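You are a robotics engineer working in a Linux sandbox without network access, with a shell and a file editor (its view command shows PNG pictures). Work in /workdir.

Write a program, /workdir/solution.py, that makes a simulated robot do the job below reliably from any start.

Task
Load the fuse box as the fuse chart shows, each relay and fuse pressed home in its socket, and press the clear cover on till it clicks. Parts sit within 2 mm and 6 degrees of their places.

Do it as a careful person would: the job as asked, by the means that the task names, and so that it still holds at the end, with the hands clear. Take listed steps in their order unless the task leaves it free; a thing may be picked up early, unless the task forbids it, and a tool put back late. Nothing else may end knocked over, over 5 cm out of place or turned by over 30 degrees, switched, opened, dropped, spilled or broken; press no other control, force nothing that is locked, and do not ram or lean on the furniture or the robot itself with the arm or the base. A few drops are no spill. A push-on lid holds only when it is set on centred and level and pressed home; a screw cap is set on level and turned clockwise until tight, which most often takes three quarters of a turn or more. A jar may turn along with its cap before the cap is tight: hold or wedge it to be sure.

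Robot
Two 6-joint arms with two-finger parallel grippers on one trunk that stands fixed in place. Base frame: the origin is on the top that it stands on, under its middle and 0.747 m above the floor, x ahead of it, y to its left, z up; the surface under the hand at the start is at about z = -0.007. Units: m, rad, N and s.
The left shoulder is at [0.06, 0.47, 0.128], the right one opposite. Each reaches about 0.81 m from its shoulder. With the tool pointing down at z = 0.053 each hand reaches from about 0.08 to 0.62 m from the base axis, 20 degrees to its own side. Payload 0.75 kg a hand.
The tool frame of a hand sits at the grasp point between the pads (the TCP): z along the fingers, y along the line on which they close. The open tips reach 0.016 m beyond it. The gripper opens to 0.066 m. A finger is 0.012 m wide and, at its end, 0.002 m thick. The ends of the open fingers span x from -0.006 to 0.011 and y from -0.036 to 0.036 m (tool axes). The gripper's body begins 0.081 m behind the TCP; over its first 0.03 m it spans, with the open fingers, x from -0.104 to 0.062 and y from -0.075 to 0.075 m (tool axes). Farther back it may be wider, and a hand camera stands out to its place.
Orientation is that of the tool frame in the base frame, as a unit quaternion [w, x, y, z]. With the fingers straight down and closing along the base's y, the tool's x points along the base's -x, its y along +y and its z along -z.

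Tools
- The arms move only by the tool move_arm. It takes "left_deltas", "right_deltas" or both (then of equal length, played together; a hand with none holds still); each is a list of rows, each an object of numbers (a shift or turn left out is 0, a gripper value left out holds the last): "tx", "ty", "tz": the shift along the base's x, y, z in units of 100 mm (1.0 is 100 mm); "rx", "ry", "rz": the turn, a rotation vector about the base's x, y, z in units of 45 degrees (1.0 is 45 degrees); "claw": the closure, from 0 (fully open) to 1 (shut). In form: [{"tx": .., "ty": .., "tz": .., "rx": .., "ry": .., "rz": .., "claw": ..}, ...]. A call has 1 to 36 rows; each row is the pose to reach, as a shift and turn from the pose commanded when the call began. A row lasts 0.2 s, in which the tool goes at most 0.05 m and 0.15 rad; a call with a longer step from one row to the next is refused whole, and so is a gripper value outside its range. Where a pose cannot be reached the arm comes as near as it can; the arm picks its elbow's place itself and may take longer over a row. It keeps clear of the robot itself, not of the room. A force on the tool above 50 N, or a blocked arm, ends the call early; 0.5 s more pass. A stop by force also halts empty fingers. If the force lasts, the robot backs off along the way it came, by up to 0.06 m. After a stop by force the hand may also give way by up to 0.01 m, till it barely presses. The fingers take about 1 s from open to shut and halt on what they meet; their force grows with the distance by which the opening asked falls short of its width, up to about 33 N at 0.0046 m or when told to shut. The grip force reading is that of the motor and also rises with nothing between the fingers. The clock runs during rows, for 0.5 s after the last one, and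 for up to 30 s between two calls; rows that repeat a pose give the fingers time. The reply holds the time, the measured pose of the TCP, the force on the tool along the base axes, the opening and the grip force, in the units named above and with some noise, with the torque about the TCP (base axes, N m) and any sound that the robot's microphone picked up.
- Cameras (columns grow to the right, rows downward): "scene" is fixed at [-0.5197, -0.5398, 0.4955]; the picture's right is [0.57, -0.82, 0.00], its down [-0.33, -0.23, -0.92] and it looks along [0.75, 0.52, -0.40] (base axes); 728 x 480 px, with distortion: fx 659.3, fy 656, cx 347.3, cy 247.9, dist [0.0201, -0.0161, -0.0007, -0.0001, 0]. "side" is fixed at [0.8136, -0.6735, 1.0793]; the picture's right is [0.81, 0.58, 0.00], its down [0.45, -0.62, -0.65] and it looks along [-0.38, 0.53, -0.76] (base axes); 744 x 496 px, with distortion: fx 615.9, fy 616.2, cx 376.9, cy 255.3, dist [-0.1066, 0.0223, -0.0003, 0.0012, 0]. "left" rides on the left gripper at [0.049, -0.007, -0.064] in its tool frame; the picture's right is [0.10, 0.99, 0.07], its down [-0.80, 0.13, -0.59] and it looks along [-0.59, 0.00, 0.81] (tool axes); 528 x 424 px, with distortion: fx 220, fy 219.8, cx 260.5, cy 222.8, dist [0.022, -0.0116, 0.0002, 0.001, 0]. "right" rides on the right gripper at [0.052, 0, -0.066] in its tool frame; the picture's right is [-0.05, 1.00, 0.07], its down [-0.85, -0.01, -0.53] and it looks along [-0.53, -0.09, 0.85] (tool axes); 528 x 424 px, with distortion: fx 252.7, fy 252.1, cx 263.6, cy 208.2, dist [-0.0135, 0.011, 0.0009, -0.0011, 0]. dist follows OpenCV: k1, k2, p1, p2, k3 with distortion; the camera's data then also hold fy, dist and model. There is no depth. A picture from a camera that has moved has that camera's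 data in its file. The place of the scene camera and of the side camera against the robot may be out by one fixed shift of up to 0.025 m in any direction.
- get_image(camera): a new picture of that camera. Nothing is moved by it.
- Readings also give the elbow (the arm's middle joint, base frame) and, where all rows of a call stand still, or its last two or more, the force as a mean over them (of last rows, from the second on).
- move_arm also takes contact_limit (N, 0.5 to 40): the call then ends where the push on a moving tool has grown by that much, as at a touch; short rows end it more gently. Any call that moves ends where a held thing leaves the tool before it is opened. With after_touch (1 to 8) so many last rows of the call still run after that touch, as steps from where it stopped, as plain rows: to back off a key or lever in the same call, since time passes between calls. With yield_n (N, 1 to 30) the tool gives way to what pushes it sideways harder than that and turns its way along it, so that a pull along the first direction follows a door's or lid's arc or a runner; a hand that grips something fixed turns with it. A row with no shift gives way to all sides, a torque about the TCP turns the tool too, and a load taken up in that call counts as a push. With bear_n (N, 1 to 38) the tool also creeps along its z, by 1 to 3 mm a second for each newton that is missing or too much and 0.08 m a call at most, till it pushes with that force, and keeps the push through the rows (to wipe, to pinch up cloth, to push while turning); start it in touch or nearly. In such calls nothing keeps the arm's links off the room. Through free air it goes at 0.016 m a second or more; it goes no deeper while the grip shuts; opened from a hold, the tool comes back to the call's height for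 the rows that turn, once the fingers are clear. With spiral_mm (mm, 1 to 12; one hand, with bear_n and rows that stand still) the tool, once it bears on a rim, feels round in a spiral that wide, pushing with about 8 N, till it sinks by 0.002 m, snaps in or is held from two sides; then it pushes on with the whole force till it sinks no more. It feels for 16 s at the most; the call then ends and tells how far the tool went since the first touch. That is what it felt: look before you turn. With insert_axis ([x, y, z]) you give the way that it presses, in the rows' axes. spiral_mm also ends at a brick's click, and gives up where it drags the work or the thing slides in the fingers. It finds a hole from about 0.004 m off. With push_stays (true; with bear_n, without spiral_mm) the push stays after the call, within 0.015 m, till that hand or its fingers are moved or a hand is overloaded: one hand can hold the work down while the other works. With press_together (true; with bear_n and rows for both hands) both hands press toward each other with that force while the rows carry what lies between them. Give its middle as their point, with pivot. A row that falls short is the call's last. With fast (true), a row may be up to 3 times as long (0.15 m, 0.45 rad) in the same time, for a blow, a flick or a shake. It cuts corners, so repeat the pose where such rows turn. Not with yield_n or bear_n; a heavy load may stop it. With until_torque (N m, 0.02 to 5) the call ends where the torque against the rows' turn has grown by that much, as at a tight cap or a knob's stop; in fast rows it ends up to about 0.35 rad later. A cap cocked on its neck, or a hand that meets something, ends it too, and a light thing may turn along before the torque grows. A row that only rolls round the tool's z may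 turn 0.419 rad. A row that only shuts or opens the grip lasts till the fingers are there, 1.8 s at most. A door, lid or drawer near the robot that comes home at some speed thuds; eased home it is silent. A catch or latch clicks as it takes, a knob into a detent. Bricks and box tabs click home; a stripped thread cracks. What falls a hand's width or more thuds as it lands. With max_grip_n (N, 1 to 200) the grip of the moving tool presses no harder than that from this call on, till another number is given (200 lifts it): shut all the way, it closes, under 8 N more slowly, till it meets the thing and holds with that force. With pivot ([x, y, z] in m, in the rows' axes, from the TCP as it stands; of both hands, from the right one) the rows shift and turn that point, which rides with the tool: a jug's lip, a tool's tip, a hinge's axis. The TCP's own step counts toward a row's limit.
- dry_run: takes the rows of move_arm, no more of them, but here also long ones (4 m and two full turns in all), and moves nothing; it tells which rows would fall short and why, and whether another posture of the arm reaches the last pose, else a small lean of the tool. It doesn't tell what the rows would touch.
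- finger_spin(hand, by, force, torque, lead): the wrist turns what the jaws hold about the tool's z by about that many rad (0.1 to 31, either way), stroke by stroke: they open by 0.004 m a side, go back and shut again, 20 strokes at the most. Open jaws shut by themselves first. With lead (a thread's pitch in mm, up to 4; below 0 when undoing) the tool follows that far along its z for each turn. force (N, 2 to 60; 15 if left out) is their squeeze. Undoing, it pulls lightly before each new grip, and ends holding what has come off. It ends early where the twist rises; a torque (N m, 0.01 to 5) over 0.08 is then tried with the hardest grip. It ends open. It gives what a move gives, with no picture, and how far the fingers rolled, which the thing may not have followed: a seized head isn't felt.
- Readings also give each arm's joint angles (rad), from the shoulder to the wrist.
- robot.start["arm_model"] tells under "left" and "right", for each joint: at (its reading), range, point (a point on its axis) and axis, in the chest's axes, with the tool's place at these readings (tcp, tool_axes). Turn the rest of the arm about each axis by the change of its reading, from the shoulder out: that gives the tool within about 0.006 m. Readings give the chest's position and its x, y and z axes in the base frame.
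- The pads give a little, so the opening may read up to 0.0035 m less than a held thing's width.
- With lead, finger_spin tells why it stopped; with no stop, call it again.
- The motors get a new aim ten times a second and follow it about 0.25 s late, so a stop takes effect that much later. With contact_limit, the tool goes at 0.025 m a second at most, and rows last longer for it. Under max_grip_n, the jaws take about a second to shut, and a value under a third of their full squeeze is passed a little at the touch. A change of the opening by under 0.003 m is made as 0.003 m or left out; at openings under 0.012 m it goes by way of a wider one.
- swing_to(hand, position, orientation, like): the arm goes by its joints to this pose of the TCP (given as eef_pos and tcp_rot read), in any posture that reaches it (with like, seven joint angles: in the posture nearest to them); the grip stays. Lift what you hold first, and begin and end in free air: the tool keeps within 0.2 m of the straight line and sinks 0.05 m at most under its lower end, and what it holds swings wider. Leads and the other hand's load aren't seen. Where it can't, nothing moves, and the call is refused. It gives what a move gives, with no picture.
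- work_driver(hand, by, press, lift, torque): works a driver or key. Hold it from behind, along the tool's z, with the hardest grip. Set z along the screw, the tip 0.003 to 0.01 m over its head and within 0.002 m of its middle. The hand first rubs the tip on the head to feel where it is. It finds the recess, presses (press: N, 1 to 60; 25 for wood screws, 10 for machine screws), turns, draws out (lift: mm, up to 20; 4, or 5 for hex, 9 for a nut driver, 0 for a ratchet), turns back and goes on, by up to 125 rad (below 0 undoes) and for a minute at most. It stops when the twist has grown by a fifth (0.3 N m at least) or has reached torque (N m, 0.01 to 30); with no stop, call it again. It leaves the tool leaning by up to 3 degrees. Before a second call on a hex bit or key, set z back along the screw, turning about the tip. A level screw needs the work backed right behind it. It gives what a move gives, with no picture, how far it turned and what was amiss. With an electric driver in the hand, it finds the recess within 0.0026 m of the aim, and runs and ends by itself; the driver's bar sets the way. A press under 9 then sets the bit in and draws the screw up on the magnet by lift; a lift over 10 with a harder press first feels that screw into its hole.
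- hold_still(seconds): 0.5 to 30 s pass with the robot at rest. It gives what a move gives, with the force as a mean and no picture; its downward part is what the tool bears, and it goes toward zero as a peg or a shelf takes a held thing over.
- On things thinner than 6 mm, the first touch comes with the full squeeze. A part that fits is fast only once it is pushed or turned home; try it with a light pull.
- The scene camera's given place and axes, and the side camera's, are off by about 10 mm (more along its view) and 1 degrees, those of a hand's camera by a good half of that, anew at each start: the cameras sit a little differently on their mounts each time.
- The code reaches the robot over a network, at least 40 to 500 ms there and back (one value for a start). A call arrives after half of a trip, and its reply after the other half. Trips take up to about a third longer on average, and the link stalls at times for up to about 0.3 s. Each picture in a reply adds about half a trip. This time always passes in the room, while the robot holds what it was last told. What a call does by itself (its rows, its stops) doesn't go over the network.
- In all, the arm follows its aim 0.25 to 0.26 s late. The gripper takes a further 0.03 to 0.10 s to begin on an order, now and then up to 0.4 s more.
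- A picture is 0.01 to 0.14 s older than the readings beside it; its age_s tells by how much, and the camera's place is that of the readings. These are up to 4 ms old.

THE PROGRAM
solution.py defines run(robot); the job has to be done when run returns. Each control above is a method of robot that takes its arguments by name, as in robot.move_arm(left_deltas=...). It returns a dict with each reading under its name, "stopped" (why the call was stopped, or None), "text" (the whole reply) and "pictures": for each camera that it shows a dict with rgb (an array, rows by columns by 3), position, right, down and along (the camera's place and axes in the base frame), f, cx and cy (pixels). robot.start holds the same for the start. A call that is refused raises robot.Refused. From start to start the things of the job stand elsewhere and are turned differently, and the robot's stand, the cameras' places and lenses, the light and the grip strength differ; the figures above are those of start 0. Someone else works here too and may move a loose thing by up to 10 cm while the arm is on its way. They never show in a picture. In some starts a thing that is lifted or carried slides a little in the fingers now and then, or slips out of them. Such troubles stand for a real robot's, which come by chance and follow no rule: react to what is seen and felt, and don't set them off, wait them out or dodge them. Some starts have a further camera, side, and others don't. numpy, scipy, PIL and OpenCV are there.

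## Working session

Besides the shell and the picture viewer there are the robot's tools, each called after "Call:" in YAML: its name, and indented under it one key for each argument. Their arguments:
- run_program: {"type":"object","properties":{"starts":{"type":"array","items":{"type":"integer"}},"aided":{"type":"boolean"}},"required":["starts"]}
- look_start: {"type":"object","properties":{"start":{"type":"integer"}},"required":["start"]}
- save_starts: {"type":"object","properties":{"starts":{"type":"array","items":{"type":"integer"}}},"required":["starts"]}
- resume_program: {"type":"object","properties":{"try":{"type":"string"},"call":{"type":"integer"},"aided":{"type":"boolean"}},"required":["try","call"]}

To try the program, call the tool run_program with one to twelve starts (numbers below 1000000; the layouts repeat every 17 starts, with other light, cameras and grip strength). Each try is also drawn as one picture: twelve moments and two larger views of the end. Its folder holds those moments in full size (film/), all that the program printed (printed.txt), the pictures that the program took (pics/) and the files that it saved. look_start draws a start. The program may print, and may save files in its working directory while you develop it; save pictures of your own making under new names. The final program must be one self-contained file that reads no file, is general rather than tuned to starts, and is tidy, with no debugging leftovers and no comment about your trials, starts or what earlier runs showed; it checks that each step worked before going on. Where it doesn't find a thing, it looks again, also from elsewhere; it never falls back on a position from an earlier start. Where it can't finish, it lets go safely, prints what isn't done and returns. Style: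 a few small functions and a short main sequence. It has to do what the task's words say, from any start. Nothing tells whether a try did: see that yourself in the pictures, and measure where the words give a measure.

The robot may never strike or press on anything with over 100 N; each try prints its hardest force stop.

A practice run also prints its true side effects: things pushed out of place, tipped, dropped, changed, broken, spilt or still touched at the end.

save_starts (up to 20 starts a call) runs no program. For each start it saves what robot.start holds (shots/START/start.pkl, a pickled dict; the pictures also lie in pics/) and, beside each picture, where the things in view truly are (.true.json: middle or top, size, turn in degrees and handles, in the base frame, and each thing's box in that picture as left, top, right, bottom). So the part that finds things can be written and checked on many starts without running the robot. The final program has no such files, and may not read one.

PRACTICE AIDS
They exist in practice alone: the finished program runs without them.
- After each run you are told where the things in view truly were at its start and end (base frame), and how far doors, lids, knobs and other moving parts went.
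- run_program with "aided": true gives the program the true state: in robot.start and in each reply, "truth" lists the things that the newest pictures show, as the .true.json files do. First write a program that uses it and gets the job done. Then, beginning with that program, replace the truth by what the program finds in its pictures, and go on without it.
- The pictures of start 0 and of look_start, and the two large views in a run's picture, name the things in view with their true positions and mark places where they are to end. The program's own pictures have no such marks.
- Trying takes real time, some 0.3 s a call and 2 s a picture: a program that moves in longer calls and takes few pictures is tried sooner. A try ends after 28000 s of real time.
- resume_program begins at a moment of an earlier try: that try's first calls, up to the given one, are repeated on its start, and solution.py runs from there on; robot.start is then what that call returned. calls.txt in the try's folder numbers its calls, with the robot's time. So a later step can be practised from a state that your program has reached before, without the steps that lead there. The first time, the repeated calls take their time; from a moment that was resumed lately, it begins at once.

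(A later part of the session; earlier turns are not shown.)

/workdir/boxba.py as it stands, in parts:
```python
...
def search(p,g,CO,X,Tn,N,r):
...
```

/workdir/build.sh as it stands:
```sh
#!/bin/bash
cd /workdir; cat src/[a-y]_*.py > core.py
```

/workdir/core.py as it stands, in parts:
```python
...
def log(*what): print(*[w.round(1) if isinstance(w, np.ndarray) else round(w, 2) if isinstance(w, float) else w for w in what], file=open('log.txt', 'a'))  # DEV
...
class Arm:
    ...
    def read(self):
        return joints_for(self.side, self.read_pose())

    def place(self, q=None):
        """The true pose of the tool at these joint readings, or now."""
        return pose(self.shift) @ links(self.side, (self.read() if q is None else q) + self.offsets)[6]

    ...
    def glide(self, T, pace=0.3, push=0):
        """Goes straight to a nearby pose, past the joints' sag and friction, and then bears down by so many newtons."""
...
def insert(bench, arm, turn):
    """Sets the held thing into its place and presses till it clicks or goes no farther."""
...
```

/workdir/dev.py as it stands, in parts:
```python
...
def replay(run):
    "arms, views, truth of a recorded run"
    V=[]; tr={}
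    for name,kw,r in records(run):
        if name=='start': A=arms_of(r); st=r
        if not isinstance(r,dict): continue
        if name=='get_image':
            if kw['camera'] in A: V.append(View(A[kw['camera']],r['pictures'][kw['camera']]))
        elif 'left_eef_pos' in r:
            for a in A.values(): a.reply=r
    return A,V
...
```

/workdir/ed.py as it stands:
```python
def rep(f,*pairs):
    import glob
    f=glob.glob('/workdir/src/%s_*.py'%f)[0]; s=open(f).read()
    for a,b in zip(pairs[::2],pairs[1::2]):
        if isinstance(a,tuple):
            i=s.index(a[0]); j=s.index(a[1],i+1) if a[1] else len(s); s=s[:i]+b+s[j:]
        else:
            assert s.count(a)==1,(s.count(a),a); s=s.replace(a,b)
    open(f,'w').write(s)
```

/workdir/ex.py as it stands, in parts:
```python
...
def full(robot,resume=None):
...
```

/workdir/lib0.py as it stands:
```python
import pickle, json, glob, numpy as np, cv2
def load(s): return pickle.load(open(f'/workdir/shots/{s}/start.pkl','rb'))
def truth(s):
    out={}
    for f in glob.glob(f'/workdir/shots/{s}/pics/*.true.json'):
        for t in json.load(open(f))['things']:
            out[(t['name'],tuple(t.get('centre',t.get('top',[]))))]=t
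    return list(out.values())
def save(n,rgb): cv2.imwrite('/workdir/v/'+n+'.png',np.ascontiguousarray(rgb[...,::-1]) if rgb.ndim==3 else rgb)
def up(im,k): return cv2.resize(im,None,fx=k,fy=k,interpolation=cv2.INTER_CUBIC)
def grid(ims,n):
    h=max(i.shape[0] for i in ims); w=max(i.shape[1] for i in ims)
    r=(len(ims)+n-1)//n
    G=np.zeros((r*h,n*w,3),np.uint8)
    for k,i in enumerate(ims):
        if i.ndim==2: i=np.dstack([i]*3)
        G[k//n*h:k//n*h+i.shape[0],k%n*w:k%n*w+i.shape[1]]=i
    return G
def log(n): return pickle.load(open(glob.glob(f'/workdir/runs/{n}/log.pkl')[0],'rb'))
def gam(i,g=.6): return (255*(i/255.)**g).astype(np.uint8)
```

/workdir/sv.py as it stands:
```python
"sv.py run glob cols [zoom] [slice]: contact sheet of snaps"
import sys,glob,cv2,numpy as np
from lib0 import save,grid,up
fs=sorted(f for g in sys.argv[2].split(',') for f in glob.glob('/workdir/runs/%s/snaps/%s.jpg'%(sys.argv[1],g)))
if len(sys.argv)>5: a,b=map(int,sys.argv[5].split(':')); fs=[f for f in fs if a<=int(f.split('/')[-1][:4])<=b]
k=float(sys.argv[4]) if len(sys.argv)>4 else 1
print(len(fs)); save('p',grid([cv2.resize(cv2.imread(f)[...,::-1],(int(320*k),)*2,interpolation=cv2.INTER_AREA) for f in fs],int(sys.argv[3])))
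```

```bash
cd /workdir && cat runs/018_start3/log.txt | cut -c1-160 | head -60; python sv.py 018_start3 '*hold*' 3 1.6
```

```text
cover 116.5 call 82
  cover grip right 0.0
settle 0.6 [-0.2  0.7  0.5]
  cover grip right 0.0
  hover 0.59 0.41 [-0.1  0.   0.7] [-0.6 -0.1  0. ]
  down [0.5 0.4 1.2] [-3.2 -0.9 -3.1]
  width -0.57 32.8
  hold 0.38 [ 0.8  0.6 -0.6] [-0.4 -0.4 -0.4]  
  hold 0.43 [0.9 0.5 0.8] [-0.1  0.3 -0.4]  
  box [-0.1 -0.   0.1] -0.01 0.53 403
  hold 0.34 [ 0.1 -0.1  0.3] [ 0.3  0.2 -0.3]  
  box [0. 0. 0.] 0.01 0.5 755
  over [ 0.8 -2.   2.7] [-0.4 -0.  -0. ] | box [0 0 0]
  push 0 [-0.1  0.9 -3.9] [-0.8  1.8  5.7] 
  push 10 [-0.2  0.8 -4.7] [ 0.2  2.4 15.1] 
  push 22 [-0.2  0.8 -5.1] [ 1.7  7.2 31.5] snap
3
```

View /workdir/v/p.png

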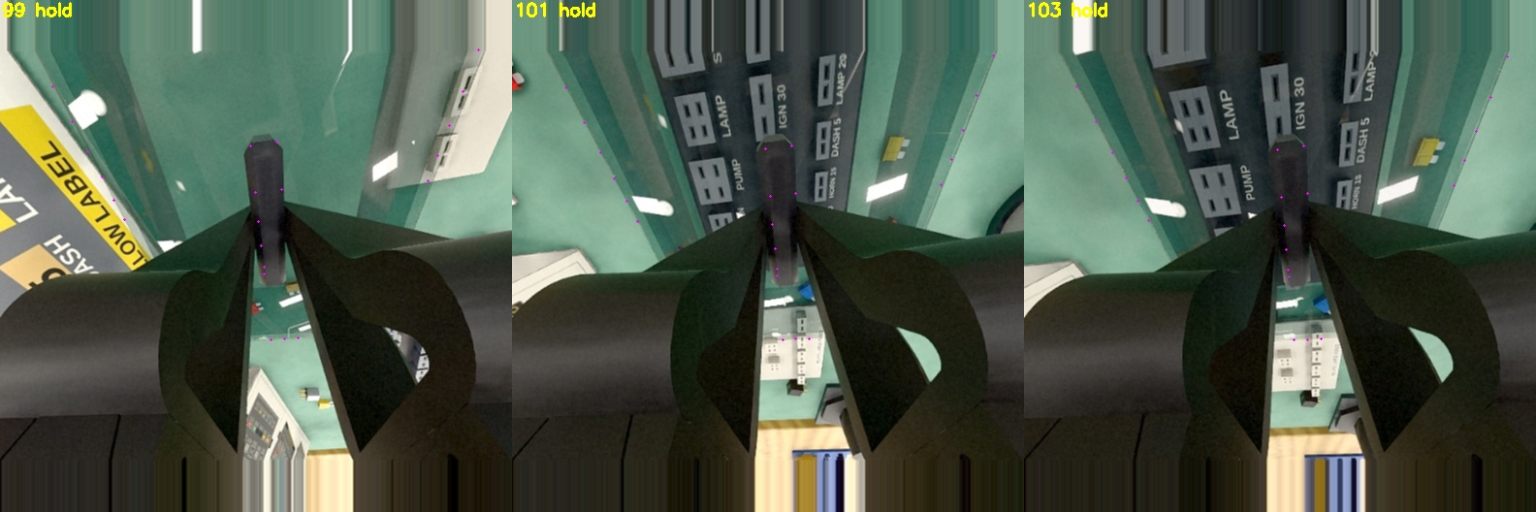

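```bash
cd /workdir && export OMP_NUM_THREADS=1 && python - <<'E'
from ed import rep
rep('e','count = int(half[k] * 16 / self.halves.max())','count = int(half[k] * 16 / min(self.halves.max(), 0.04))')
rep('h','if moved > 0.002 or isinstance(thing, Cover):','if moved > 0.002:')
rep('b','''                self.glide(T)
''','''                self.glide(T)
                log('    hone', _, (self.place() - T)[:3, 3] * 1e3)  # DEV
''')
E
./build.sh; cat > solution.py <<'E'
import sys; sys.path.insert(0,'/workdir')
from ex import *
def run(robot): full(robot)
E
cat > sm.py <<'E'
"sm.py run: one line per thing"
import sys,glob,re
for d in sorted(glob.glob('/workdir/runs/%s*'%sys.argv[1])):
    print('==',d.split('/')[-1]); out=[]; last=None
    try: L=open(d+'/log.txt').read().split('\n')
    except FileNotFoundError: continue
    for l in L:
        m=re.match(r'(\w.*?) ([\d.]+) call (\d+)',l)
        if m:
            nm=''.join(w[:3] for w in m[1].split()[:2])
            if nm!=last: out.append('%s@%s '%(nm,m[3]))
            else: out[-1]+='/'
            last=nm
        elif not out: continue
        elif 'TROUBLE' in l: out[-1]+=' <%s>'%l[10:].replace('the ','')[-34:]
        elif 'STOP' in l: out[-1]+='#'
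        elif 'SLID' in l: out[-1]+='~'
        elif l.startswith('  rest'): out[-1]+='r'
        elif l.startswith('  over'): out[-1]+='o'
        elif l.startswith('  again'): out[-1]+='L'
        elif l.startswith('  press'): out[-1]+='P'
        elif l.startswith('  width'): out[-1]+='g'
        elif l.startswith('  push') and 'snap' in l: out[-1]+='!'+l.split()[1]
    print('; '.join(o for o in out if len(sys.argv)>2 or not re.search(r' (gr/)?go!\d+$',o)))
E
```

```text
(no output)
```

Call:
run_program:
  starts: [0,10,12,14,16,7]
  aided: true

```text
start 0: the program ran to its end; ended at 2462 s after 1404 calls; force stops 0; side effects: none; picture: runs/019_start0/film.png
truly, at the start (base frame, m): fuse box middle [0.303, 0.045, 0.013], turned -110.0 degrees; power relay middle [0.208, 0.276, 0.003], turned 134.0 degrees; micro relay middle [0.422, -0.018, 0.0], turned -89.0 degrees; power relay middle [0.425, 0.136, 0.003], turned 26.0 degrees; micro relay middle [0.196, 0.155, 0.0], turned 11.0 degrees; power relay middle [0.468, 0.316, 0.003], turned -171.0 degrees; large blade fuse middle [0.494, 0.246, -0.003], turned -131.0 degrees; large blade fuse middle [0.504, 0.175, -0.003], turned 146.0 degrees; large blade fuse middle [0.468, -0.002, -0.003], turned -17.0 degrees; large blade fuse middle [0.523, 0.435, -0.003], turned 147.0 degrees; large blade fuse middle [0.532, 0.33, -0.003], turned 55.0 degrees; small blade fuse middle [0.433, -0.264, -0.005], turned 66.0 degrees; small blade fuse middle [0.026, -0.137, -0.005], turned -36.0 degrees; small blade fuse middle [0.171, 0.03, -0.005], turned 79.0 degrees; small blade fuse middle [0.208, -0.364, -0.005], turned 174.0 degrees; small blade fuse middle [0.103, -0.042, -0.005],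 turned -105.0 degrees
truly, at the end (base frame, m): fuse box middle [0.292, 0.061, 0.013], turned -119.0 degrees; power relay middle [0.294, -0.022, 0.04], turned 61.0 degrees; micro relay middle [0.311, 0.01, 0.041], turned 61.0 degrees; power relay middle [0.363, 0.105, 0.04], turned 61.0 degrees; micro relay middle [0.346, 0.073, 0.04], turned 61.0 degrees; power relay middle [0.328, 0.041, 0.04], turned 61.0 degrees; large blade fuse middle [0.327, 0.125, 0.037], turned 61.0 degrees; large blade fuse middle [0.31, 0.093, 0.037], turned 61.0 degrees; large blade fuse middle [0.293, 0.061, 0.037], turned 61.0 degrees; large blade fuse middle [0.275, 0.029, 0.037], turned 61.0 degrees; large blade fuse middle [0.258, -0.002, 0.037], turned 61.0 degrees; small blade fuse middle [0.225, 0.013, 0.031], turned 61.0 degrees; small blade fuse middle [0.281, 0.118, 0.031], turned 61.0 degrees; small blade fuse middle [0.267, 0.091, 0.031], turned 61.0 degrees; small blade fuse middle [0.268, -0.369, -0.005], turned -161.0 degrees; small blade fuse middle [0.239, 0.04, 0.031], turned 61.0 degrees
calibration rms 0.14 23
roll [ 0.2 -0.1 -0.1] 4.5
roll [ 0.2 -0.2 -0.4] -2.1
the tan small fuse could not be brought home
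not home: ['tan small fuse']

start 10: the program ran to its end; ended at 4839 s after 3449 calls; force stops 1, the hardest at 68 N; side effects: none; picture: runs/019_start10/film.png
truly, at the start (base frame, m): fuse box middle [0.382, 0.027, 0.02], turned -11.0 degrees; power relay middle [0.461, 0.348, 0.009], turned 102.0 degrees; micro relay middle [0.247, 0.267, 0.016], turned 81.0 degrees; power relay middle [0.317, 0.347, 0.019], turned 163.0 degrees; micro relay middle [0.193, 0.106, 0.006], turned 13.0 degrees; power relay middle [0.186, 0.064, 0.009], turned 82.0 degrees; large blade fuse middle [0.182, 0.316, 0.003], turned 94.0 degrees; large blade fuse middle [0.273, 0.4, 0.013], turned 81.0 degrees; large blade fuse middle [0.261, -0.091, 0.003], turned 88.0 degrees; large blade fuse middle [0.366, 0.362, 0.013], turned 164.0 degrees; large blade fuse middle [0.302, 0.458, 0.003], turned -137.0 degrees; small blade fuse middle [0.111, -0.262, 0.011], turned 161.0 degrees; small blade fuse middle [0.237, -0.34, 0.001], turned 81.0 degrees; small blade fuse middle [0.281, -0.375, 0.001], turned -84.0 degrees; small blade fuse middle [0.198, -0.011, 0.001], turned -138.0 degrees; small blade fuse middle [0.283, -0.187, 0.001], turned 33.0 degrees
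truly, at the end (base frame, m): fuse box middle [0.37, 0.038, 0.02], turned -9.0 degrees; power relay middle [0.377, 0.081, 0.049], turned -9.0 degrees; micro relay middle [0.339, 0.087, 0.049], turned -9.0 degrees; power relay middle [0.453, 0.069, 0.049], turned -9.0 degrees; micro relay middle [0.415, 0.075, 0.049], turned 171.0 degrees; power relay middle [0.301, 0.093, 0.049], turned -9.0 degrees; large blade fuse middle [0.429, 0.147, 0.003], turned -160.0 degrees; large blade fuse middle [0.494, 0.129, 0.003], turned -91.0 degrees; large blade fuse middle [0.37, 0.038, 0.046], turned 171.0 degrees; large blade fuse middle [0.408, 0.032, 0.046], turned 171.0 degrees; large blade fuse middle [0.251, -0.064, 0.003], turned -159.0 degrees; small blade fuse middle [0.286, 0.011, 0.039], turned 171.0 degrees; small blade fuse middle [0.237, -0.34, 0.001], turned 81.0 degrees; small blade fuse middle [0.28, -0.278, 0.001], turned -79.0 degrees; small blade fuse middle [0.387, 0.015, 0.031], turned 27.0 degrees; small blade fuse middle [0.411, -0.008, 0.039], turned 171.0 degrees
calibration rms 0.16 26
roll [ 0.1 -0.1 -0. ] 0.8
roll [-0.3  0.2 -0.1] 1.9
the orange large fuse could not be brought home
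the yellow large fuse could not be brought home
the red large fuse could not be brought home
the green small fuse could not be brought home
the blue small fuse could not be brought home
the tan small fuse could not be brought home
the red small fuse could not be brought home
not home: ['black power relay', 'orange large fuse', 'yellow large fuse', 'red large fuse', 'green small fuse', 'blue small fuse', 'tan small fuse', 'red small fuse']

start 12: the program ran to its end; ended at 4163 s after 2681 calls; force stops 2, the hardest at 51 N; side effects: none; picture: runs/019_start12/film.png
truly, at the start (base frame, m): fuse box middle [0.243, 0.087, 0.02], turned -92.0 degrees; power relay middle [0.485, 0.404, 0.009], turned -163.0 degrees; micro relay middle [0.475, 0.32, 0.006], turned 39.0 degrees; power relay middle [0.219, 0.286, 0.009], turned -22.0 degrees; micro relay middle [0.503, 0.221, 0.006], turned -118.0 degrees; power relay middle [0.41, 0.466, 0.009], turned 22.0 degrees; large blade fuse middle [0.509, 0.127, 0.002], turned -159.0 degrees; large blade fuse middle [0.389, 0.334, 0.018], turned -120.0 degrees; large blade fuse middle [0.295, 0.427, 0.012], turned 86.0 degrees; large blade fuse middle [0.308, 0.309, 0.026], turned 176.0 degrees; large blade fuse middle [0.178, 0.281, 0.002], turned 70.0 degrees; small blade fuse middle [0.519, 0.014, 0.001], turned -1.0 degrees; small blade fuse middle [0.485, -0.195, 0.001], turned 21.0 degrees; small blade fuse middle [0.238, -0.2, 0.011], turned -149.0 degrees; small blade fuse middle [0.388, 0.044, 0.001], turned -104.0 degrees; small blade fuse middle [0.451, 0.021, 0.001], turned -123.0 degrees
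truly, at the end (base frame, m): fuse box middle [0.283, -0.043, 0.02], turned 167.0 degrees; power relay middle [0.35, -0.103, 0.049], turned 167.0 degrees; micro relay middle [0.312, -0.094, 0.049], turned 167.0 degrees; power relay middle [0.274, -0.085, 0.049], turned 167.0 degrees; micro relay middle [0.244, -0.055, 0.046], turned 167.0 degrees; power relay middle [0.198, -0.068, 0.049], turned -13.0 degrees; large blade fuse middle [0.36, -0.06, 0.046], turned -13.0 degrees; large blade fuse middle [0.322, -0.051, 0.046], turned -13.0 degrees; large blade fuse middle [0.283, -0.043, 0.046], turned -13.0 degrees; large blade fuse middle [0.31, -0.026, 0.036], turned 77.0 degrees; large blade fuse middle [0.207, -0.025, 0.046], turned -13.0 degrees; small blade fuse middle [0.519, 0.014, 0.001], turned -1.0 degrees; small blade fuse middle [0.49, 0.103, 0.001], turned -21.0 degrees; small blade fuse middle [0.336, 0.075, 0.001], turned 100.0 degrees; small blade fuse middle [0.576, 0.077, 0.001], turned -155.0 degrees; small blade fuse middle [0.245, 0.007, 0.039], turned 167.0 degrees
calibration rms 0.18 24
roll [-0.  -0.4 -0.1] 2.7
roll [-0.6  0.2  0.3] -1.6
the grey micro relay could not be brought home
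the green large fuse could not be brought home
the red small fuse could not be brought home
the green small fuse could not be brought home
the blue small fuse could not be brought home
the tan small fuse could not be brought home
the cover could not be brought home
not home: ['grey micro relay', 'green large fuse', 'red small fuse', 'green small fuse', 'blue small fuse', 'tan small fuse', 'cover']

start 14: the program ran to its end; ended at 3415 s after 1950 calls; force stops 1, the hardest at 55 N; side effects: none; picture: runs/019_start14/film.png
truly, at the start (base frame, m): fuse box middle [0.25, -0.071, 0.013], turned -81.0 degrees; power relay middle [0.312, 0.254, 0.01], turned 155.0 degrees; micro relay middle [0.367, 0.205, -0.002], turned -28.0 degrees; power relay middle [0.13, 0.27, 0.012], turned 160.0 degrees; micro relay middle [0.236, 0.304, 0.009], turned -92.0 degrees; power relay middle [0.189, 0.355, 0.002], turned 110.0 degrees; large blade fuse middle [0.052, 0.322, -0.005], turned -137.0 degrees; large blade fuse middle [0.106, 0.17, -0.005], turned 1.0 degrees; large blade fuse middle [0.373, 0.086, -0.005], turned 70.0 degrees; large blade fuse middle [0.087, -0.007, -0.005], turned -140.0 degrees; large blade fuse middle [0.375, -0.113, -0.005], turned -170.0 degrees; small blade fuse middle [0.206, -0.568, -0.007], turned 179.0 degrees; small blade fuse middle [0.229, -0.298, 0.003], turned -68.0 degrees; small blade fuse middle [0.141, -0.074, -0.007], turned -66.0 degrees; small blade fuse middle [0.05, -0.143, -0.007], turned -142.0 degrees; small blade fuse middle [0.217, -0.387, 0.003], turned 57.0 degrees
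truly, at the end (base frame, m): fuse box middle [0.277, -0.067, 0.013], turned -80.0 degrees; power relay middle [0.323, -0.058, 0.045], turned 100.0 degrees; micro relay middle [0.315, -0.018, 0.044], turned 100.0 degrees; power relay middle [0.308, 0.023, 0.045], turned -80.0 degrees; micro relay middle [0.33, -0.099, 0.045], turned -80.0 degrees; power relay middle [0.338, -0.14, 0.045], turned 100.0 degrees; large blade fuse middle [0.261, 0.015, 0.041], turned -80.0 degrees; large blade fuse middle [0.269, -0.026, 0.041], turned -80.0 degrees; large blade fuse middle [0.277, -0.067, 0.042], turned 100.0 degrees; large blade fuse middle [0.134, -0.164, -0.005], turned 41.0 degrees; large blade fuse middle [0.366, 0.012, -0.005], turned 42.0 degrees; small blade fuse middle [0.206, -0.568, -0.007], turned 179.0 degrees; small blade fuse middle [0.455, 0.019, -0.007], turned -80.0 degrees; small blade fuse middle [0.085, -0.076, 0.0], turned 16.0 degrees; small blade fuse middle [0.05, -0.143, -0.007], turned -142.0 degrees; small blade fuse middle [0.217, -0.387, 0.003], turned 57.0 degrees
calibration rms 0.16 24
roll [ 0.6 -0.  -1.7] -2.8
roll [-0.3  0.6 -0.4] 0.3
the green large fuse could not be brought home
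the red large fuse could not be brought home
the red small fuse could not be brought home
the green small fuse could not be brought home
the blue small fuse could not be brought home
the tan small fuse could not be brought home
the yellow small fuse could not be brought home
the red small fuse could not be brought home
the box is not where it was
not home: ['green large fuse', 'red large fuse', 'red small fuse', 'green small fuse', 'blue small fuse', 'tan small fuse', 'yellow small fuse', 'red small fuse', 'cover']

start 16: the program ran to its end; ended at 1977 s after 1281 calls; force stops 0; side effects: none; picture: runs/019_start16/film.png
truly, at the start (base frame, m): fuse box middle [0.334, 0.006, 0.017], turned -95.0 degrees; power relay middle [0.369, 0.383, 0.016], turned -72.0 degrees; micro relay middle [0.189, 0.281, 0.003], turned -171.0 degrees; power relay middle [0.293, 0.42, 0.006], turned -112.0 degrees; micro relay middle [0.512, 0.191, 0.003], turned 107.0 degrees; power relay middle [0.206, 0.033, 0.006], turned -28.0 degrees; large blade fuse middle [0.138, 0.319, 0.0], turned -113.0 degrees; large blade fuse middle [0.35, 0.164, 0.0], turned -8.0 degrees; large blade fuse middle [0.45, 0.151, 0.0], turned -166.0 degrees; large blade fuse middle [0.088, 0.053, 0.0], turned 51.0 degrees; large blade fuse middle [0.482, 0.25, 0.0], turned 157.0 degrees; small blade fuse middle [0.452, -0.022, -0.002], turned -27.0 degrees; small blade fuse middle [0.134, -0.192, -0.002], turned -26.0 degrees; small blade fuse middle [0.124, -0.29, -0.002], turned 138.0 degrees; small blade fuse middle [0.475, -0.177, -0.002], turned -126.0 degrees; small blade fuse middle [0.381, -0.149, -0.002], turned -12.0 degrees
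truly, at the end (base frame, m): fuse box middle [0.348, 0.014, 0.017], turned -97.0 degrees; power relay middle [0.39, 0.01, 0.045], turned 83.0 degrees; micro relay middle [0.386, -0.028, 0.045], turned 83.0 degrees; power relay middle [0.381, -0.065, 0.045], turned 83.0 degrees; micro relay middle [0.394, 0.047, 0.045], turned 83.0 degrees; power relay middle [0.398, 0.084, 0.045], turned 83.0 degrees; large blade fuse middle [0.356, 0.089, 0.042], turned 83.0 degrees; large blade fuse middle [0.352, 0.051, 0.042], turned 83.0 degrees; large blade fuse middle [0.348, 0.014, 0.042], turned 83.0 degrees; large blade fuse middle [0.343, -0.023, 0.042], turned 83.0 degrees; large blade fuse middle [0.339, -0.061, 0.042], turned 83.0 degrees; small blade fuse middle [0.318, 0.095, 0.035], turned 83.0 degrees; small blade fuse middle [0.315, 0.065, 0.035], turned 83.0 degrees; small blade fuse middle [0.311, 0.034, 0.035], turned 83.0 degrees; small blade fuse middle [0.307, 0.003, 0.035], turned 83.0 degrees; small blade fuse middle [0.304, -0.028, 0.035], turned -97.0 degrees
calibration rms 0.14 22
roll [-0.7  0.1  0.9] -1.3
roll [-0.3  0.1 -0.1] -0.4
the cover could not be brought home
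not home: ['cover']

start 7: the program ran to its end; ended at 4095 s after 3150 calls; force stops 2, the hardest at 50 N; side effects: none; picture: runs/019_start7/film.png
truly, at the start (base frame, m): fuse box middle [0.307, 0.024, 0.021], turned -84.0 degrees; power relay middle [0.248, 0.441, 0.01], turned 55.0 degrees; micro relay middle [0.459, 0.063, 0.007], turned 122.0 degrees; power relay middle [0.153, 0.346, 0.01], turned -64.0 degrees; micro relay middle [0.506, 0.021, 0.007], turned -147.0 degrees; power relay middle [0.205, 0.233, 0.017], turned -103.0 degrees; large blade fuse middle [0.27, 0.277, 0.02], turned 90.0 degrees; large blade fuse middle [0.46, 0.193, 0.004], turned 147.0 degrees; large blade fuse middle [0.157, 0.195, 0.004], turned 105.0 degrees; large blade fuse middle [0.399, 0.303, 0.004], turned -61.0 degrees; large blade fuse middle [0.182, 0.065, 0.004], turned 78.0 degrees; small blade fuse middle [0.506, -0.065, 0.002], turned 87.0 degrees; small blade fuse middle [0.172, -0.194, 0.002], turned 154.0 degrees; small blade fuse middle [0.402, 0.062, 0.002], turned 179.0 degrees; small blade fuse middle [0.16, -0.049, 0.002], turned 14.0 degrees; small blade fuse middle [0.246, -0.224, 0.012], turned 180.0 degrees
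truly, at the end (base frame, m): fuse box middle [0.335, 0.006, 0.021], turned -88.0 degrees; power relay middle [0.378, 0.007, 0.05], turned 92.0 degrees; micro relay middle [0.377, 0.045, 0.049], turned 92.0 degrees; power relay middle [0.12, 0.263, 0.01], turned -99.0 degrees; micro relay middle [0.38, -0.031, 0.05], turned 92.0 degrees; power relay middle [0.381, -0.069, 0.05], turned 92.0 degrees; large blade fuse middle [0.268, 0.262, 0.02], turned 96.0 degrees; large blade fuse middle [0.314, 0.004, 0.036], turned 92.0 degrees; large blade fuse middle [0.335, 0.006, 0.048], turned 92.0 degrees; large blade fuse middle [0.337, -0.032, 0.046], turned 92.0 degrees; large blade fuse middle [0.338, -0.07, 0.047], turned 92.0 degrees; small blade fuse middle [0.291, -0.074, 0.035], turned 92.0 degrees; small blade fuse middle [0.291, 0.053, 0.045], turned -88.0 degrees; small blade fuse middle [0.295, 0.02, 0.043], turned 92.0 degrees; small blade fuse middle [0.298, -0.042, 0.04], turned 92.0 degrees; small blade fuse middle [0.295, -0.011, 0.042], turned 92.0 degrees
calibration rms 0.15 21
roll [ 0.  -0.2 -0.6] 2.3
roll [ 0.5  0.3 -0.7] -2.9
the black power relay could not be brought home
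the orange large fuse could not be brought home
the yellow large fuse could not be brought home
the green small fuse could not be brought home
the red small fuse could not be brought home
not home: ['black power relay', 'orange large fuse', 'yellow large fuse', 'green small fuse', 'blue small fuse', 'red small fuse']
```

```bash
cd /workdir; python sm.py 019 all
```

```text
== 019_start0
blapow@82 gr/go!32; gremic@129 gr/go!32; blapow@174 go!22; gremic@198 gr/g~oooooo <ro relay did not go into its place>/rg~o~o!40; blapow@335 go!22; oralar@364 go!22; yellar@393 gr/go!32; blular@437 go!22; grelar@461 go!22; redlar@487 gr/go!32; redsma@533 gr/go!32; gresma@585 gr/ <green small fuse has moved>/ <mall fuse is not where it was seen>// <green small fuse has moved>/g~r/gooo!32; blusma@730 gr/gr/gr/gooo!22; tansma@833 gr/gr/gr/gr/gr/gr/gr/gr/gr/gr/gr/gr; yelsma@1100 gr/goo//!40; redsma@1191 gr/goooooo <all fuse did not go into its place>/rgr/gr/g~oo!22; cov@1366 go!10
== 019_start10
blapow@82 gr/g~o!22; gremic@128 g~o!32; blapow@158 g~o!32; gremic@186 g~o!32; blapow@215 gr/go!32; oralar@263 gr/gr/goooooo <rge fuse did not go into its place>/rgr/gr/gr/goooooo <rge fuse did not go into its place>/rgr/gr/goooooo <rge fuse did not go into its place>/rgr/gr; yellar@653 gr/g~ooo~ooo <rge fuse did not go into its place>/rgoooooo <rge fuse did not go into its place>/rgoooooo <rge fuse did not go into its place>/rgoooooo <rge fuse did not go into its place>/rgoooooo <rge fuse did not go into its place>/rgoooooo <rge fuse did not go into its place>/rgoooooo <rge fuse did not go into its place>/rgoooooo <rge fuse did not go into its place>/rgoooooo <rge fuse did not go into its place>/rgoooooo <rge fuse did not go into its place>/rgoooooo <rge fuse did not go into its place>; blular@1446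 rgr/goo/!22; grelar@1526 g < fuse did not sit right in fingers>/ <arge fuse is not where it was seen>//goooooo <rge fuse did not go into its place>/rgo!32; redlar@1686 goooooo <rge fuse did not go into its place>/rgoooooo <rge fuse did not go into its place>/rgoooooo <rge fuse did not go into its place>/rgoooooo <rge fuse did not go into its place>/rgr/gr/g~oooooo <rge fuse did not go into its place>/rgr/gr/goooooo <rge fuse did not go into its place>/rgr/g~oooooo <rge fuse did not go into its place>; redsma@2293 rg~oo!40; gresma@2332  <green small fuse has moved>/ <green small fuse has moved>/ <green small fuse has moved>/ <green small fuse has moved>/ <green small fuse has moved>/ <green small fuse has moved>/ <green small fuse has moved>/ <green small fuse has moved>/ <green small fuse has moved>/ <green small fuse has moved>/ <green small fuse has moved>/ <green small fuse has moved>; blusma@2438 gr/gr/gr/gr/# <commanded pose is now measured one>/g~r/ <no free way for right arm>/gr/gr/gr/gr/gr; tansma@2665 g~~oooooo <all fuse did not go into its place>/rg~o~ooo~o// < fuse was taken for tan small fuse>/g < fuse did not sit right in fingers>/g < fuse did not sit right in fingers>/ <mall fuse is not where it was seen>//// < fuse was taken for tan small fuse>/g < fuse did not sit right in fingers>; yelsma@3055 gr/go!32; redsma@3104 gr/g~~oooooo <all fuse did not go into its place>/rgr/gr/gr/gr/gr/gr/g~r/gr/g~r/gr; cov@3410 g~o!40
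== 019_start12
blapow@83 g~o!22; gremic@108 go!32; blapow@134 go!22; gremic@160 gr/g~o///// <cro relay is not where it was seen>/////; blapow@579 go!22; oralar@609 go!22; yellar@633 go!22; blular@659 go!22; grelar@686 g~o# <commanded pose is now measured one>/r <arge fuse is not where it was seen>//////////; redlar@1130 go!22; redsma@1157 gr/goo <box is not where it was>/rgoo <box is not where it was>/rgr/go~ <box is not where it was>/rgoooooo <all fuse did not go into its place>/rgoooo <box is not where it was>/rgr/gr/go~o <box is not where it was>/rgr/go <box is not where it was>; gresma@1603 rg < fuse did not sit right in fingers>/g < fuse did not sit right in fingers>/g < fuse did not sit right in fingers>/g < fuse did not sit right in fingers>/g < fuse did not sit right in fingers>/gr/ <green small fuse has moved>/ <green small fuse has moved>/ <green small fuse has moved>/ <green small fuse has moved>/ <green small fuse has moved>/goooo <box is not where it was>; blusma@1820 rg~ooooo <box is not where it was>/rgr/g~oooooo <all fuse did not go into its place>/rg~o <box is not where it was>/rgoo////gr/gr/gr/gr; tansma@2278  <se cannot be gripped where it lies>/ <se cannot be gripped where it lies>/ <se cannot be gripped where it lies>/ <se cannot be gripped where it lies>/ <se cannot be gripped where it lies>/ <se cannot be gripped where it lies>/ <se cannot be gripped where it lies>/ <se cannot be gripped where it lies>/ <se cannot be gripped where it lies>/ <se cannot be gripped where it lies>/ <se cannot be gripped where it lies>/ <se cannot be gripped where it lies>; yelsma@2278 g~oo//g~o!22; redsma@2389 gr/go!10; cov@2449 g~ <no free way for right arm>/rg <no free way for right arm>/r# <commanded pose is now measured one>/g <no free way for right arm>/rg~ <no free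 way for right arm>/rg~ <no free way for right arm>/rg <no free way for right arm>/rg <no free way for right arm>/rg <no free way for right arm>/rg~ <no free way for right arm>/r <cover is not where it was seen>/
== 019_start14
blapow@82 gr/go!32; gremic@132 go!32; blapow@155 go!32; gremic@182 gr/go!32; blapow@236 gr/go!32; oralar@296 gr/go/!22; yellar@363 gr/g~oooooo <rge fuse did not go into its place>/rgoooooo <rge fuse did not go into its place>/rgoooooo <rge fuse did not go into its place>/rgoooooo <rge fuse did not go into its place>/rgo/!22; blular@720 gr/go!22; grelar@769 # <commanded pose is now measured one>/gr/g <box is not where it was>/rg <box is not where it was>/rg <box is not where it was>/rg~ <box is not where it was>/rg <box is not where it was>/rg <box is not where it was>/rg <box is not where it was>/rg <box is not where it was>/rg <box is not where it was>/rg <box is not where it was>; redlar@1009 rgr/g <box is not where it was>/rg <box is not where it was>/rg <box is not where it was>/rg <box is not where it was>/rg <box is not where it was>/rg <box is not where it was>/rg <box is not where it was>/rg <box is not where it was>/rg <box is not where it was>/rg <box is not where it was>/rg < fuse did not sit right in fingers>; redsma@1258 g~ <box is not where it was>/rg <box is not where it was>/rg~ <box is not where it was>/rg <box is not where it was>/rg <box is not where it was>/rg <box is not where it was>/rg <box is not where it was>/rg~ <box is not where it was>/rg <box is not where it was>/rg~ <box is not where it was>/rg~ <box is not where it was>/rg <box is not where it was>; gresma@1536 rgr/ <green small fuse has moved>/ <green small fuse has moved>/gr/g <box is not where it was>/rg <box is not where it was>/rg <box is not where it was>/rg <box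 is not where it was>/rg~ <box is not where it was>/r <green small fuse has moved>/g <box is not where it was>/rg <box is not where it was>; blusma@1757 rgr/g <box is not where it was>/rg <box is not where it was>/rg~ <box is not where it was>/rg~ <box is not where it was>/rg~~ <box is not where it was>/rg <box is not where it was>/rg~ <box is not where it was>/ < place to set blue small fuse down>/ < place to set blue small fuse down>/ < place to set blue small fuse down>/ < place to set blue small fuse down>; tansma@1939  < place to set blue small fuse down>/ < place to set blue small fuse down>/ < place to set blue small fuse down>/ < place to set blue small fuse down>/ < place to set blue small fuse down>/ < place to set blue small fuse down>/ < place to set blue small fuse down>/ < place to set blue small fuse down>/ < place to set blue small fuse down>/ < place to set blue small fuse down>/ < place to set blue small fuse down>/ < place to set blue small fuse down>; yelsma@1939  < place to set blue small fuse down>/ < place to set blue small fuse down>/ < place to set blue small fuse down>/ < place to set blue small fuse down>/ < place to set blue small fuse down>/ < place to set blue small fuse down>/ < place to set blue small fuse down>/ < place to set blue small fuse down>/ < place to set blue small fuse down>/ < place to set blue small fuse down>/ < place to set blue small fuse down>/ < place to set blue small fuse down>; redsma@1939  < place to set blue small fuse down>/ < place to set blue small fuse down>/ < place to set blue small fuse down>/ < place to set blue small fuse down>/ < place to set blue small fuse down>/ < place to set blue small fuse down>/ < place to set blue small fuse down>/ < place to set blue small fuse down>/ < place to set blue small fuse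 down>/ < place to set blue small fuse down>/ < place to set blue small fuse down>/ < place to set blue small fuse down>r
== 019_start16
blapow@82 goo!32; gremic@118 gr/go!22; blapow@161 go!32; gremic@198 gr/go!22; blapow@244 gr/go!22; oralar@294 gr/go!22; yellar@347 gr/go!22; blular@389 go!22; grelar@415 /go!32; redlar@484 go!32; redsma@509 g~r/g~~o/!32; gresma@577  <mall fuse is not where it was seen>// <green small fuse has moved>/ <right arm does not reach there>/ <right arm does not reach there>/ <green small fuse has moved>/gr/go!32; blusma@704 g~o!32; tansma@733 g~o!32; yelsma@759 gr/g~~o/// <mall fuse is not where it was seen>//g~o!22; redsma@963 gr/go~o!32; cov@1026 g <no free way for right arm>/rg <no free way for right arm>/rg <no free way for right arm>/rg <no free way for right arm>/rg <no free way for right arm>/rg <no free way for right arm>/rg <no free way for right arm>/rg <no free way for right arm>/rg <no free way for right arm>/rg~ <no free way for right arm>/rg <no free way for right arm>/rg~ <no free way for right arm>r
== 019_start7
blapow@82 gr/g <no free way for left arm>/rg <no free way for left arm>/rg <no free way for left arm>/rg <no free way for left arm>/rg <no free way for left arm>/rg <no free way for left arm>/rg <no free way for left arm>/rg <no free way for left arm>/rg <no free way for left arm>/rg <no free way for left arm>/rg <no free way for left arm>; gremic@531 rgr/go!32; blapow@578 g~o!32; gremic@610 g~~ooo!32; blapow@660 gr/go!32; oralar@705 gr/g~oooooo <rge fuse did not go into its place>/rgoooooo <rge fuse did not go into its place>/rgoooooo <rge fuse did not go into its place>/rgoooooo <rge fuse did not go into its place>/rgoooooo <rge fuse did not go into its place>/rgoo~oooo <rge fuse did not go into its place>/rg~oooooo <rge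 fuse did not go into its place>/rgoooooo <rge fuse did not go into its place>/rg~oooooo <rge fuse did not go into its place>/rgoooooo <rge fuse did not go into its place>/rg~oooooo; yellar@1525 / <arge fuse is not where it was seen>//g < fuse did not sit right in fingers>/ <arge fuse is not where it was seen>//g < fuse did not sit right in fingers>/g < fuse did not sit right in fingers>/g < fuse did not sit right in fingers>/ <arge fuse is not where it was seen>//g < fuse did not sit right in fingers>; blular@1794 g~~o!40; grelar@1825  <green large fuse has moved>/ <green large fuse has moved>/ <green large fuse has moved>/go/!22; redlar@1898 gr/go!32; redsma@1952 go!22; gresma@1984 goooooo <all fuse did not go into its place>/rgooooo//////////; blusma@2547 g < fuse did not sit right in fingers>/gr/g~oo~o/; tansma@2660 gr/go; yelsma@2719  <mall fuse is not where it was seen>//g~o; redsma@2827 g < fuse did not sit right in fingers>/g < fuse did not sit right in fingers>/g < fuse did not sit right in fingers>/g < fuse did not sit right in fingers>/ <mall fuse is not where it was seen>//g~r/g~~o//# <commanded pose is now measured one>/g < fuse did not sit right in fingers>/# <commanded pose is now measured one>; cov@3110 g~o!32
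```

```bash
cd /workdir
cat > lg.sh <<'E'
#!/bin/bash
# lg.sh run_start call lines [exclude-regex]
grep -v -E "spare|hone|${4:-xxxx}" /workdir/runs/$1/log.txt | grep -A$3 -m1 "call $2\$" | sed -E 's/ +/ /g; s/\[ /[/g; s/ \]/]/g; s/\. / /g; s/\.\]/]/g' | cut -c1-130
E
chmod +x lg.sh; ./lg.sh 019_start10 1686 26 'grip|examine|down'; ./lg.sh 019_start7 705 34 'grip|examine|down|hover|width'
```

```text
red large fuse 2351.8 call 1686
 hover 0.64 0.62 [0.2 -0.1 -0.5] [0.6 0 0.5]
 width -1.31 31.9
 hold 0.58 [0.1 -0.4 -1.1] [-0.9 0.2 0] | true [3 0 2] tilt 90/91
 hold 0.4 [-0.1 -0.8 -1.7] [-0.5 0 0] | true [0 0 -1] tilt 1/0
 box [-0.5 0.3 0.3] -0.14 0.73 221
 hold 0.51 [0.1 -0.2 -1] [0.6 0.1 0.1] | true [-1 0 -1] tilt 1/0
 box [0.1 0.8 1] 0.0 0.7 474
 over [0 -0.2 2.4] [0 -0.2 -0.1] | box [0 -1 -1]
 push 0 [1.3 -1.4 0.4] [0.8 -0.1 6.6] 
 push 10 [1.3 -1.4 -0.1] [0.5 -0.4 13.4] 
 hold 0.52 [0.1 0.2 -0] [-0.5 0 0] | true [-1 0 0] tilt 1/2
 box [0.2 -0 0.9] -0.06 0.62 249
 over [-1.2 0.4 1.9] [-0.1 0.4 -0.1] | box [0 -1 -1]
 push 0 [0.2 -2.7 0.3] [1.7 0 7.6] 
 push 10 [0.2 -1.8 -0] [6.7 -7.6 11] 
 hold 0.53 [0 0 -0.2] [-0.8 0.1 0] | true [0 0 0] tilt 1/1
 box [-0.1 -0.3 1] 0.05 0.59 243
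 over [-0.3 1.2 2.2] [-0.2 -0.1 0.1] | box [0 -1 -1]
 push 0 [2 -2.4 0.7] [-1.7 -0.3 6.2] 
 push 10 [1.9 -2.1 0.2] [6.2 -6 13.8] 
 hold 0.51 [0.1 -0.4 -1.2] [0.6 0.2 0.1] | true [0 0 0] tilt 1/1
 box [-0.1 -0.3 0.6] -0.1 0.6 254
 over [0.8 -0.6 1.6] [0.2 -0.1 0.3] | box [0 0 -1]
 push 0 [1.5 -1.4 1.4] [1 0.9 7.4] 
 push 10 [1.3 -1.5 0.7] [-0.6 0.9 13.7] 
 hold 0.57 [0 0.1 -0.2] [-0.3 0.1 0.1] | true [-1 1 0] tilt 1/1
orange large fuse 716.9 call 705
 hold 0.8 [-0 0.1 -0.2] [-0.9 0.3 0] | true [2 0 0] tilt 90/92
 rest [460 267.4 18.1]
orange large fuse 744.5 call 722
 hold 0.58 [-0 -0.1 -0.9] [-0.4 -0 -0.1] | true [3 1 2] tilt 90/90
 hold 0.59 [0 0.2 0.3] [-0.5 0.1 -0.1] | true [-1 -1 0] tilt 1/0
 box [1.3 0.6 -0.2] -0.1 0.75 268
 hold 0.65 [0.1 -0.8 -2.7] [2.5 0.1 0] SLID | true [0 0 0] tilt 0/0
 box [0.5 -0 0.4] -0.02 0.73 586
 over [-0.2 -0.1 2.2] [-0.2 0.1 -0.1] | box [-1 -1 0]
 push 0 [-0.5 0.6 -0.7] [-4.9 6.8 7.7] 
 push 10 [-0.4 0.6 -0.8] [-4.4 6.4 16.8] 
 hold 0.55 [-0 -0.1 0.2] [-1.2 0.1 -0] | true [0 0 3] tilt 1/2
 box [-0 0.1 0.3] 0.02 0.66 316
 over [0.7 2.1 1.6] [0.2 0.3 0.3] | box [-1 -1 0]
 push 0 [1.8 0.1 -0.2] [-0.7 2.8 9.2] 
 push 10 [1.7 0.1 -0.3] [4.5 -0.5 19] 
 hold 0.59 [-0.1 -0.4 -0.7] [0.4 0.1 0.1] | true [0 1 4] tilt 2/1
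 box [-0.4 -0.1 -0.2] 0.01 0.73 309
 over [-0.4 1.1 0.8] [-0.2 0.2 0.2] | box [-1 -1 0]
 push 0 [-0 0.2 0.3] [-7 6.3 7.9] 
 push 10 [-0.1 0.3 0.2] [4.2 -2 18.5] 
 hold 0.57 [-0 0.3 0.7] [-0.1 0.1 -0] | true [-1 0 4] tilt 3/1
 box [-0.1 0.1 -0.2] 0.01 0.68 302
 over [-0.5 -0.4 2.1] [-0.2 0.1 0.2] | box [-1 -1 0]
 push 0 [1.5 0.8 0.2] [-3.7 5 9.4] 
 push 10 [1.3 0.7 0.1] [3.7 0.2 10.3] 
 hold 0.62 [0.1 -0.3 -1] [2 0 0.1] | true [-1 1 3] tilt 3/0
 box [0.1 -0.1 -0.4] 0.05 0.7 305
 over [1.8 -0.2 3] [-0.3 -0.3 0] | box [-1 -1 0]
 push 0 [0.5 0 0.2] [1.1 1.2 9.1] 
 push 10 [0.3 -0.1 0.2] [4.4 -0.1 17.5] 
 hold 0.53 [0 -0.9 -1.4] [0.4 0.2 -0] | true [-1 0 3] tilt 3/1
 box [-0.2 -0 -0.5] -0.02 0.75 294
 over [-1.1 0 2.7] [0 0 -0.2] | box [-1 -1 0]
```

```bash
cd /workdir && export OMP_NUM_THREADS=1 && cat > pic.py <<'E'
"pic.py zoom run:call ... : pictures at or after calls"
from dev import *
k=float(sys.argv[1]); ims=[]; want={}
for a in sys.argv[2:]:
    r,c=a.split(':'); want.setdefault(r,[]).extend(map(int,c.split(',')))
for run,cs in want.items():
    f=open('runs/%s/rec.pkl'%run,'rb'); n=-1
    while cs:
        name,kw,r=pickle.load(f); n+=1
        if name=='get_image' and n>=cs[0]:
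            cs.pop(0); im=lib0.gam(cv2.imdecode(r['pictures'][kw['camera']]['rgb'],1),.75)
            im=up(cv2.getRectSubPix(im,(int(510/k),int(410/k)),(262,200 if k>1 else 212)),k)
            ims.append(cv2.putText(im,'%s %d'%(run,n),(4,18),0,.6,(255,255,0),2))
save('p',grid(ims,3))
E
ls runs/019_start10/snaps | grep rim | awk -F_ '$1>1686' | head -3;  ls runs/019_start7/snaps | grep rim | awk -F_ '$1>722' | head -2; ls runs/019_start14/snaps | grep rim | awk -F_ '$1>363' | head -1
a=$(ls runs/019_start10/snaps | grep rim | awk -F_ '$1>1686{print $1+0}' | head -3 | paste -sd,); b=$(ls runs/019_start7/snaps | grep rim | awk -F_ '$1>722{print $1+0}' | head -2| paste -sd,); c=$(ls runs/019_start14/snaps | grep rim | awk -F_ '$1>363{print $1+0}' | head -1); python pic.py 2.2 019_start10:$a 019_start7:$b 019_start14:$c
```

```text
1711_rim0.jpg
1721_rim0.jpg
1730_rim0.jpg
0744_rim0.jpg
0754_rim0.jpg
0402_rim0.jpg
```

View /workdir/v/p.png

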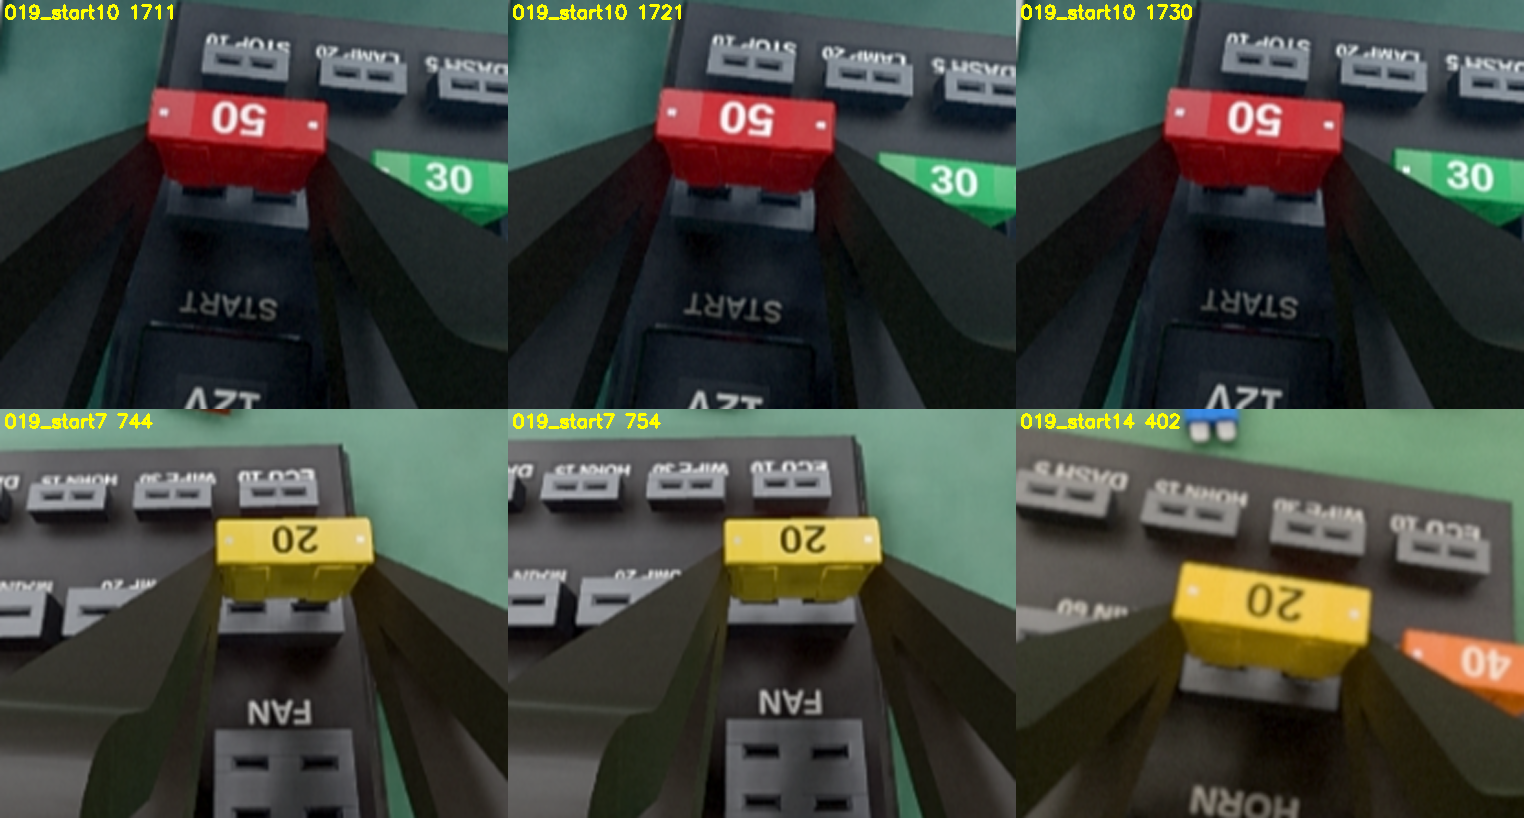

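```bash
cd /workdir && export OMP_NUM_THREADS=1 && python - <<'E'
import glob,cv2
from lib0 import save,grid,up
fs=['019_start10/snaps/'+f for f in sorted(x.split('/')[-1] for x in glob.glob('runs/019_start10/snaps/*')) if '1690'<f<'1705' and 'exam' not in f][:3]+['019_start10/snaps/1730_rim0.jpg','019_start7/snaps/0744_rim0.jpg','019_start14/snaps/0402_rim0.jpg']
save('p',grid([up(cv2.imread('runs/'+f)[40:280,:320,::-1].copy(),1.6) for f in fs],3)); print(fs)
E
./lg.sh 019_start14 363 22 'grip|examine|down|hover|width' | tail -17; ./lg.sh 019_start10 1686 6
```

```text
['019_start10/snaps/1697_hover0.jpg', '019_start10/snaps/1701_hold0.jpg', '019_start10/snaps/1703_hold0.jpg', '019_start10/snaps/1730_rim0.jpg', '019_start7/snaps/0744_rim0.jpg', '019_start14/snaps/0402_rim0.jpg']
 box [-0 1.2 0.2] 0.28 0.64 233
 hold 0.57 [0.2 -0.3 -0.1] [0.7 0.2 0] | true [0 0 1] tilt 2/0
 box [0.4 0 0.6] -0.04 0.62 487
 over [-0.1 0.1 0.7] [0.1 0.3 0.2] | box [0 0 -1]
 push 0 [0.2 -0.2 0.5] [6.4 -7.9 10.8] 
 push 10 [0.3 -0 0.4] [-6.6 11.4 16.2] 
 hold 0.58 [0 0.7 1.6] [1.2 -0.1 0.1] | true [0 1 1] tilt 1/1
 box [-0.1 -0.2 -0.1] -0.02 0.6 253
 over [0.3 -0.1 2.1] [-0.1 0.1 0.2] | box [0 0 0]
 push 0 [-0.4 -0.6 1] [-2.2 4.6 8.8] 
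 push 10 [-0.4 -0.4 0.9] [-5.8 12.1 15.9] 
 hold 0.52 [-0 0.4 1.4] [-0 -0 0.1] | true [0 1 1] tilt 2/1
 box [-0.1 -0.1 0.1] 0.05 0.6 258
 over [1 2.3 3.4] [0.1 -0.3 -0.2] | box [0 0 0]
 push 0 [1.4 -1.6 2.1] [8.4 -10 8.9] 
 push 10 [1.3 -0.5 1.6] [8.7 -9.1 8.6] 
 hold 0.53 [0.1 -0.4 0.1] [-0 0.1 0] | true [0 1 2] tilt 1/0
red large fuse 2351.8 call 1686
 grip left axis 0 cost -0.56 -0.33 lean 36.12 B 11.0
 examine 0.92 [-0.1 0 -0] [-0.1 100 -1.7] z 1.2
 grip left axis 0 cost -1.61 -0.33 lean 35.98 B 11.0
 hover 0.64 0.62 [0.2 -0.1 -0.5] [0.6 0 0.5]
 down [-0.8 -0.2 0.5] [-11.5 2.5 22.3]
 width -1.31 31.9
```

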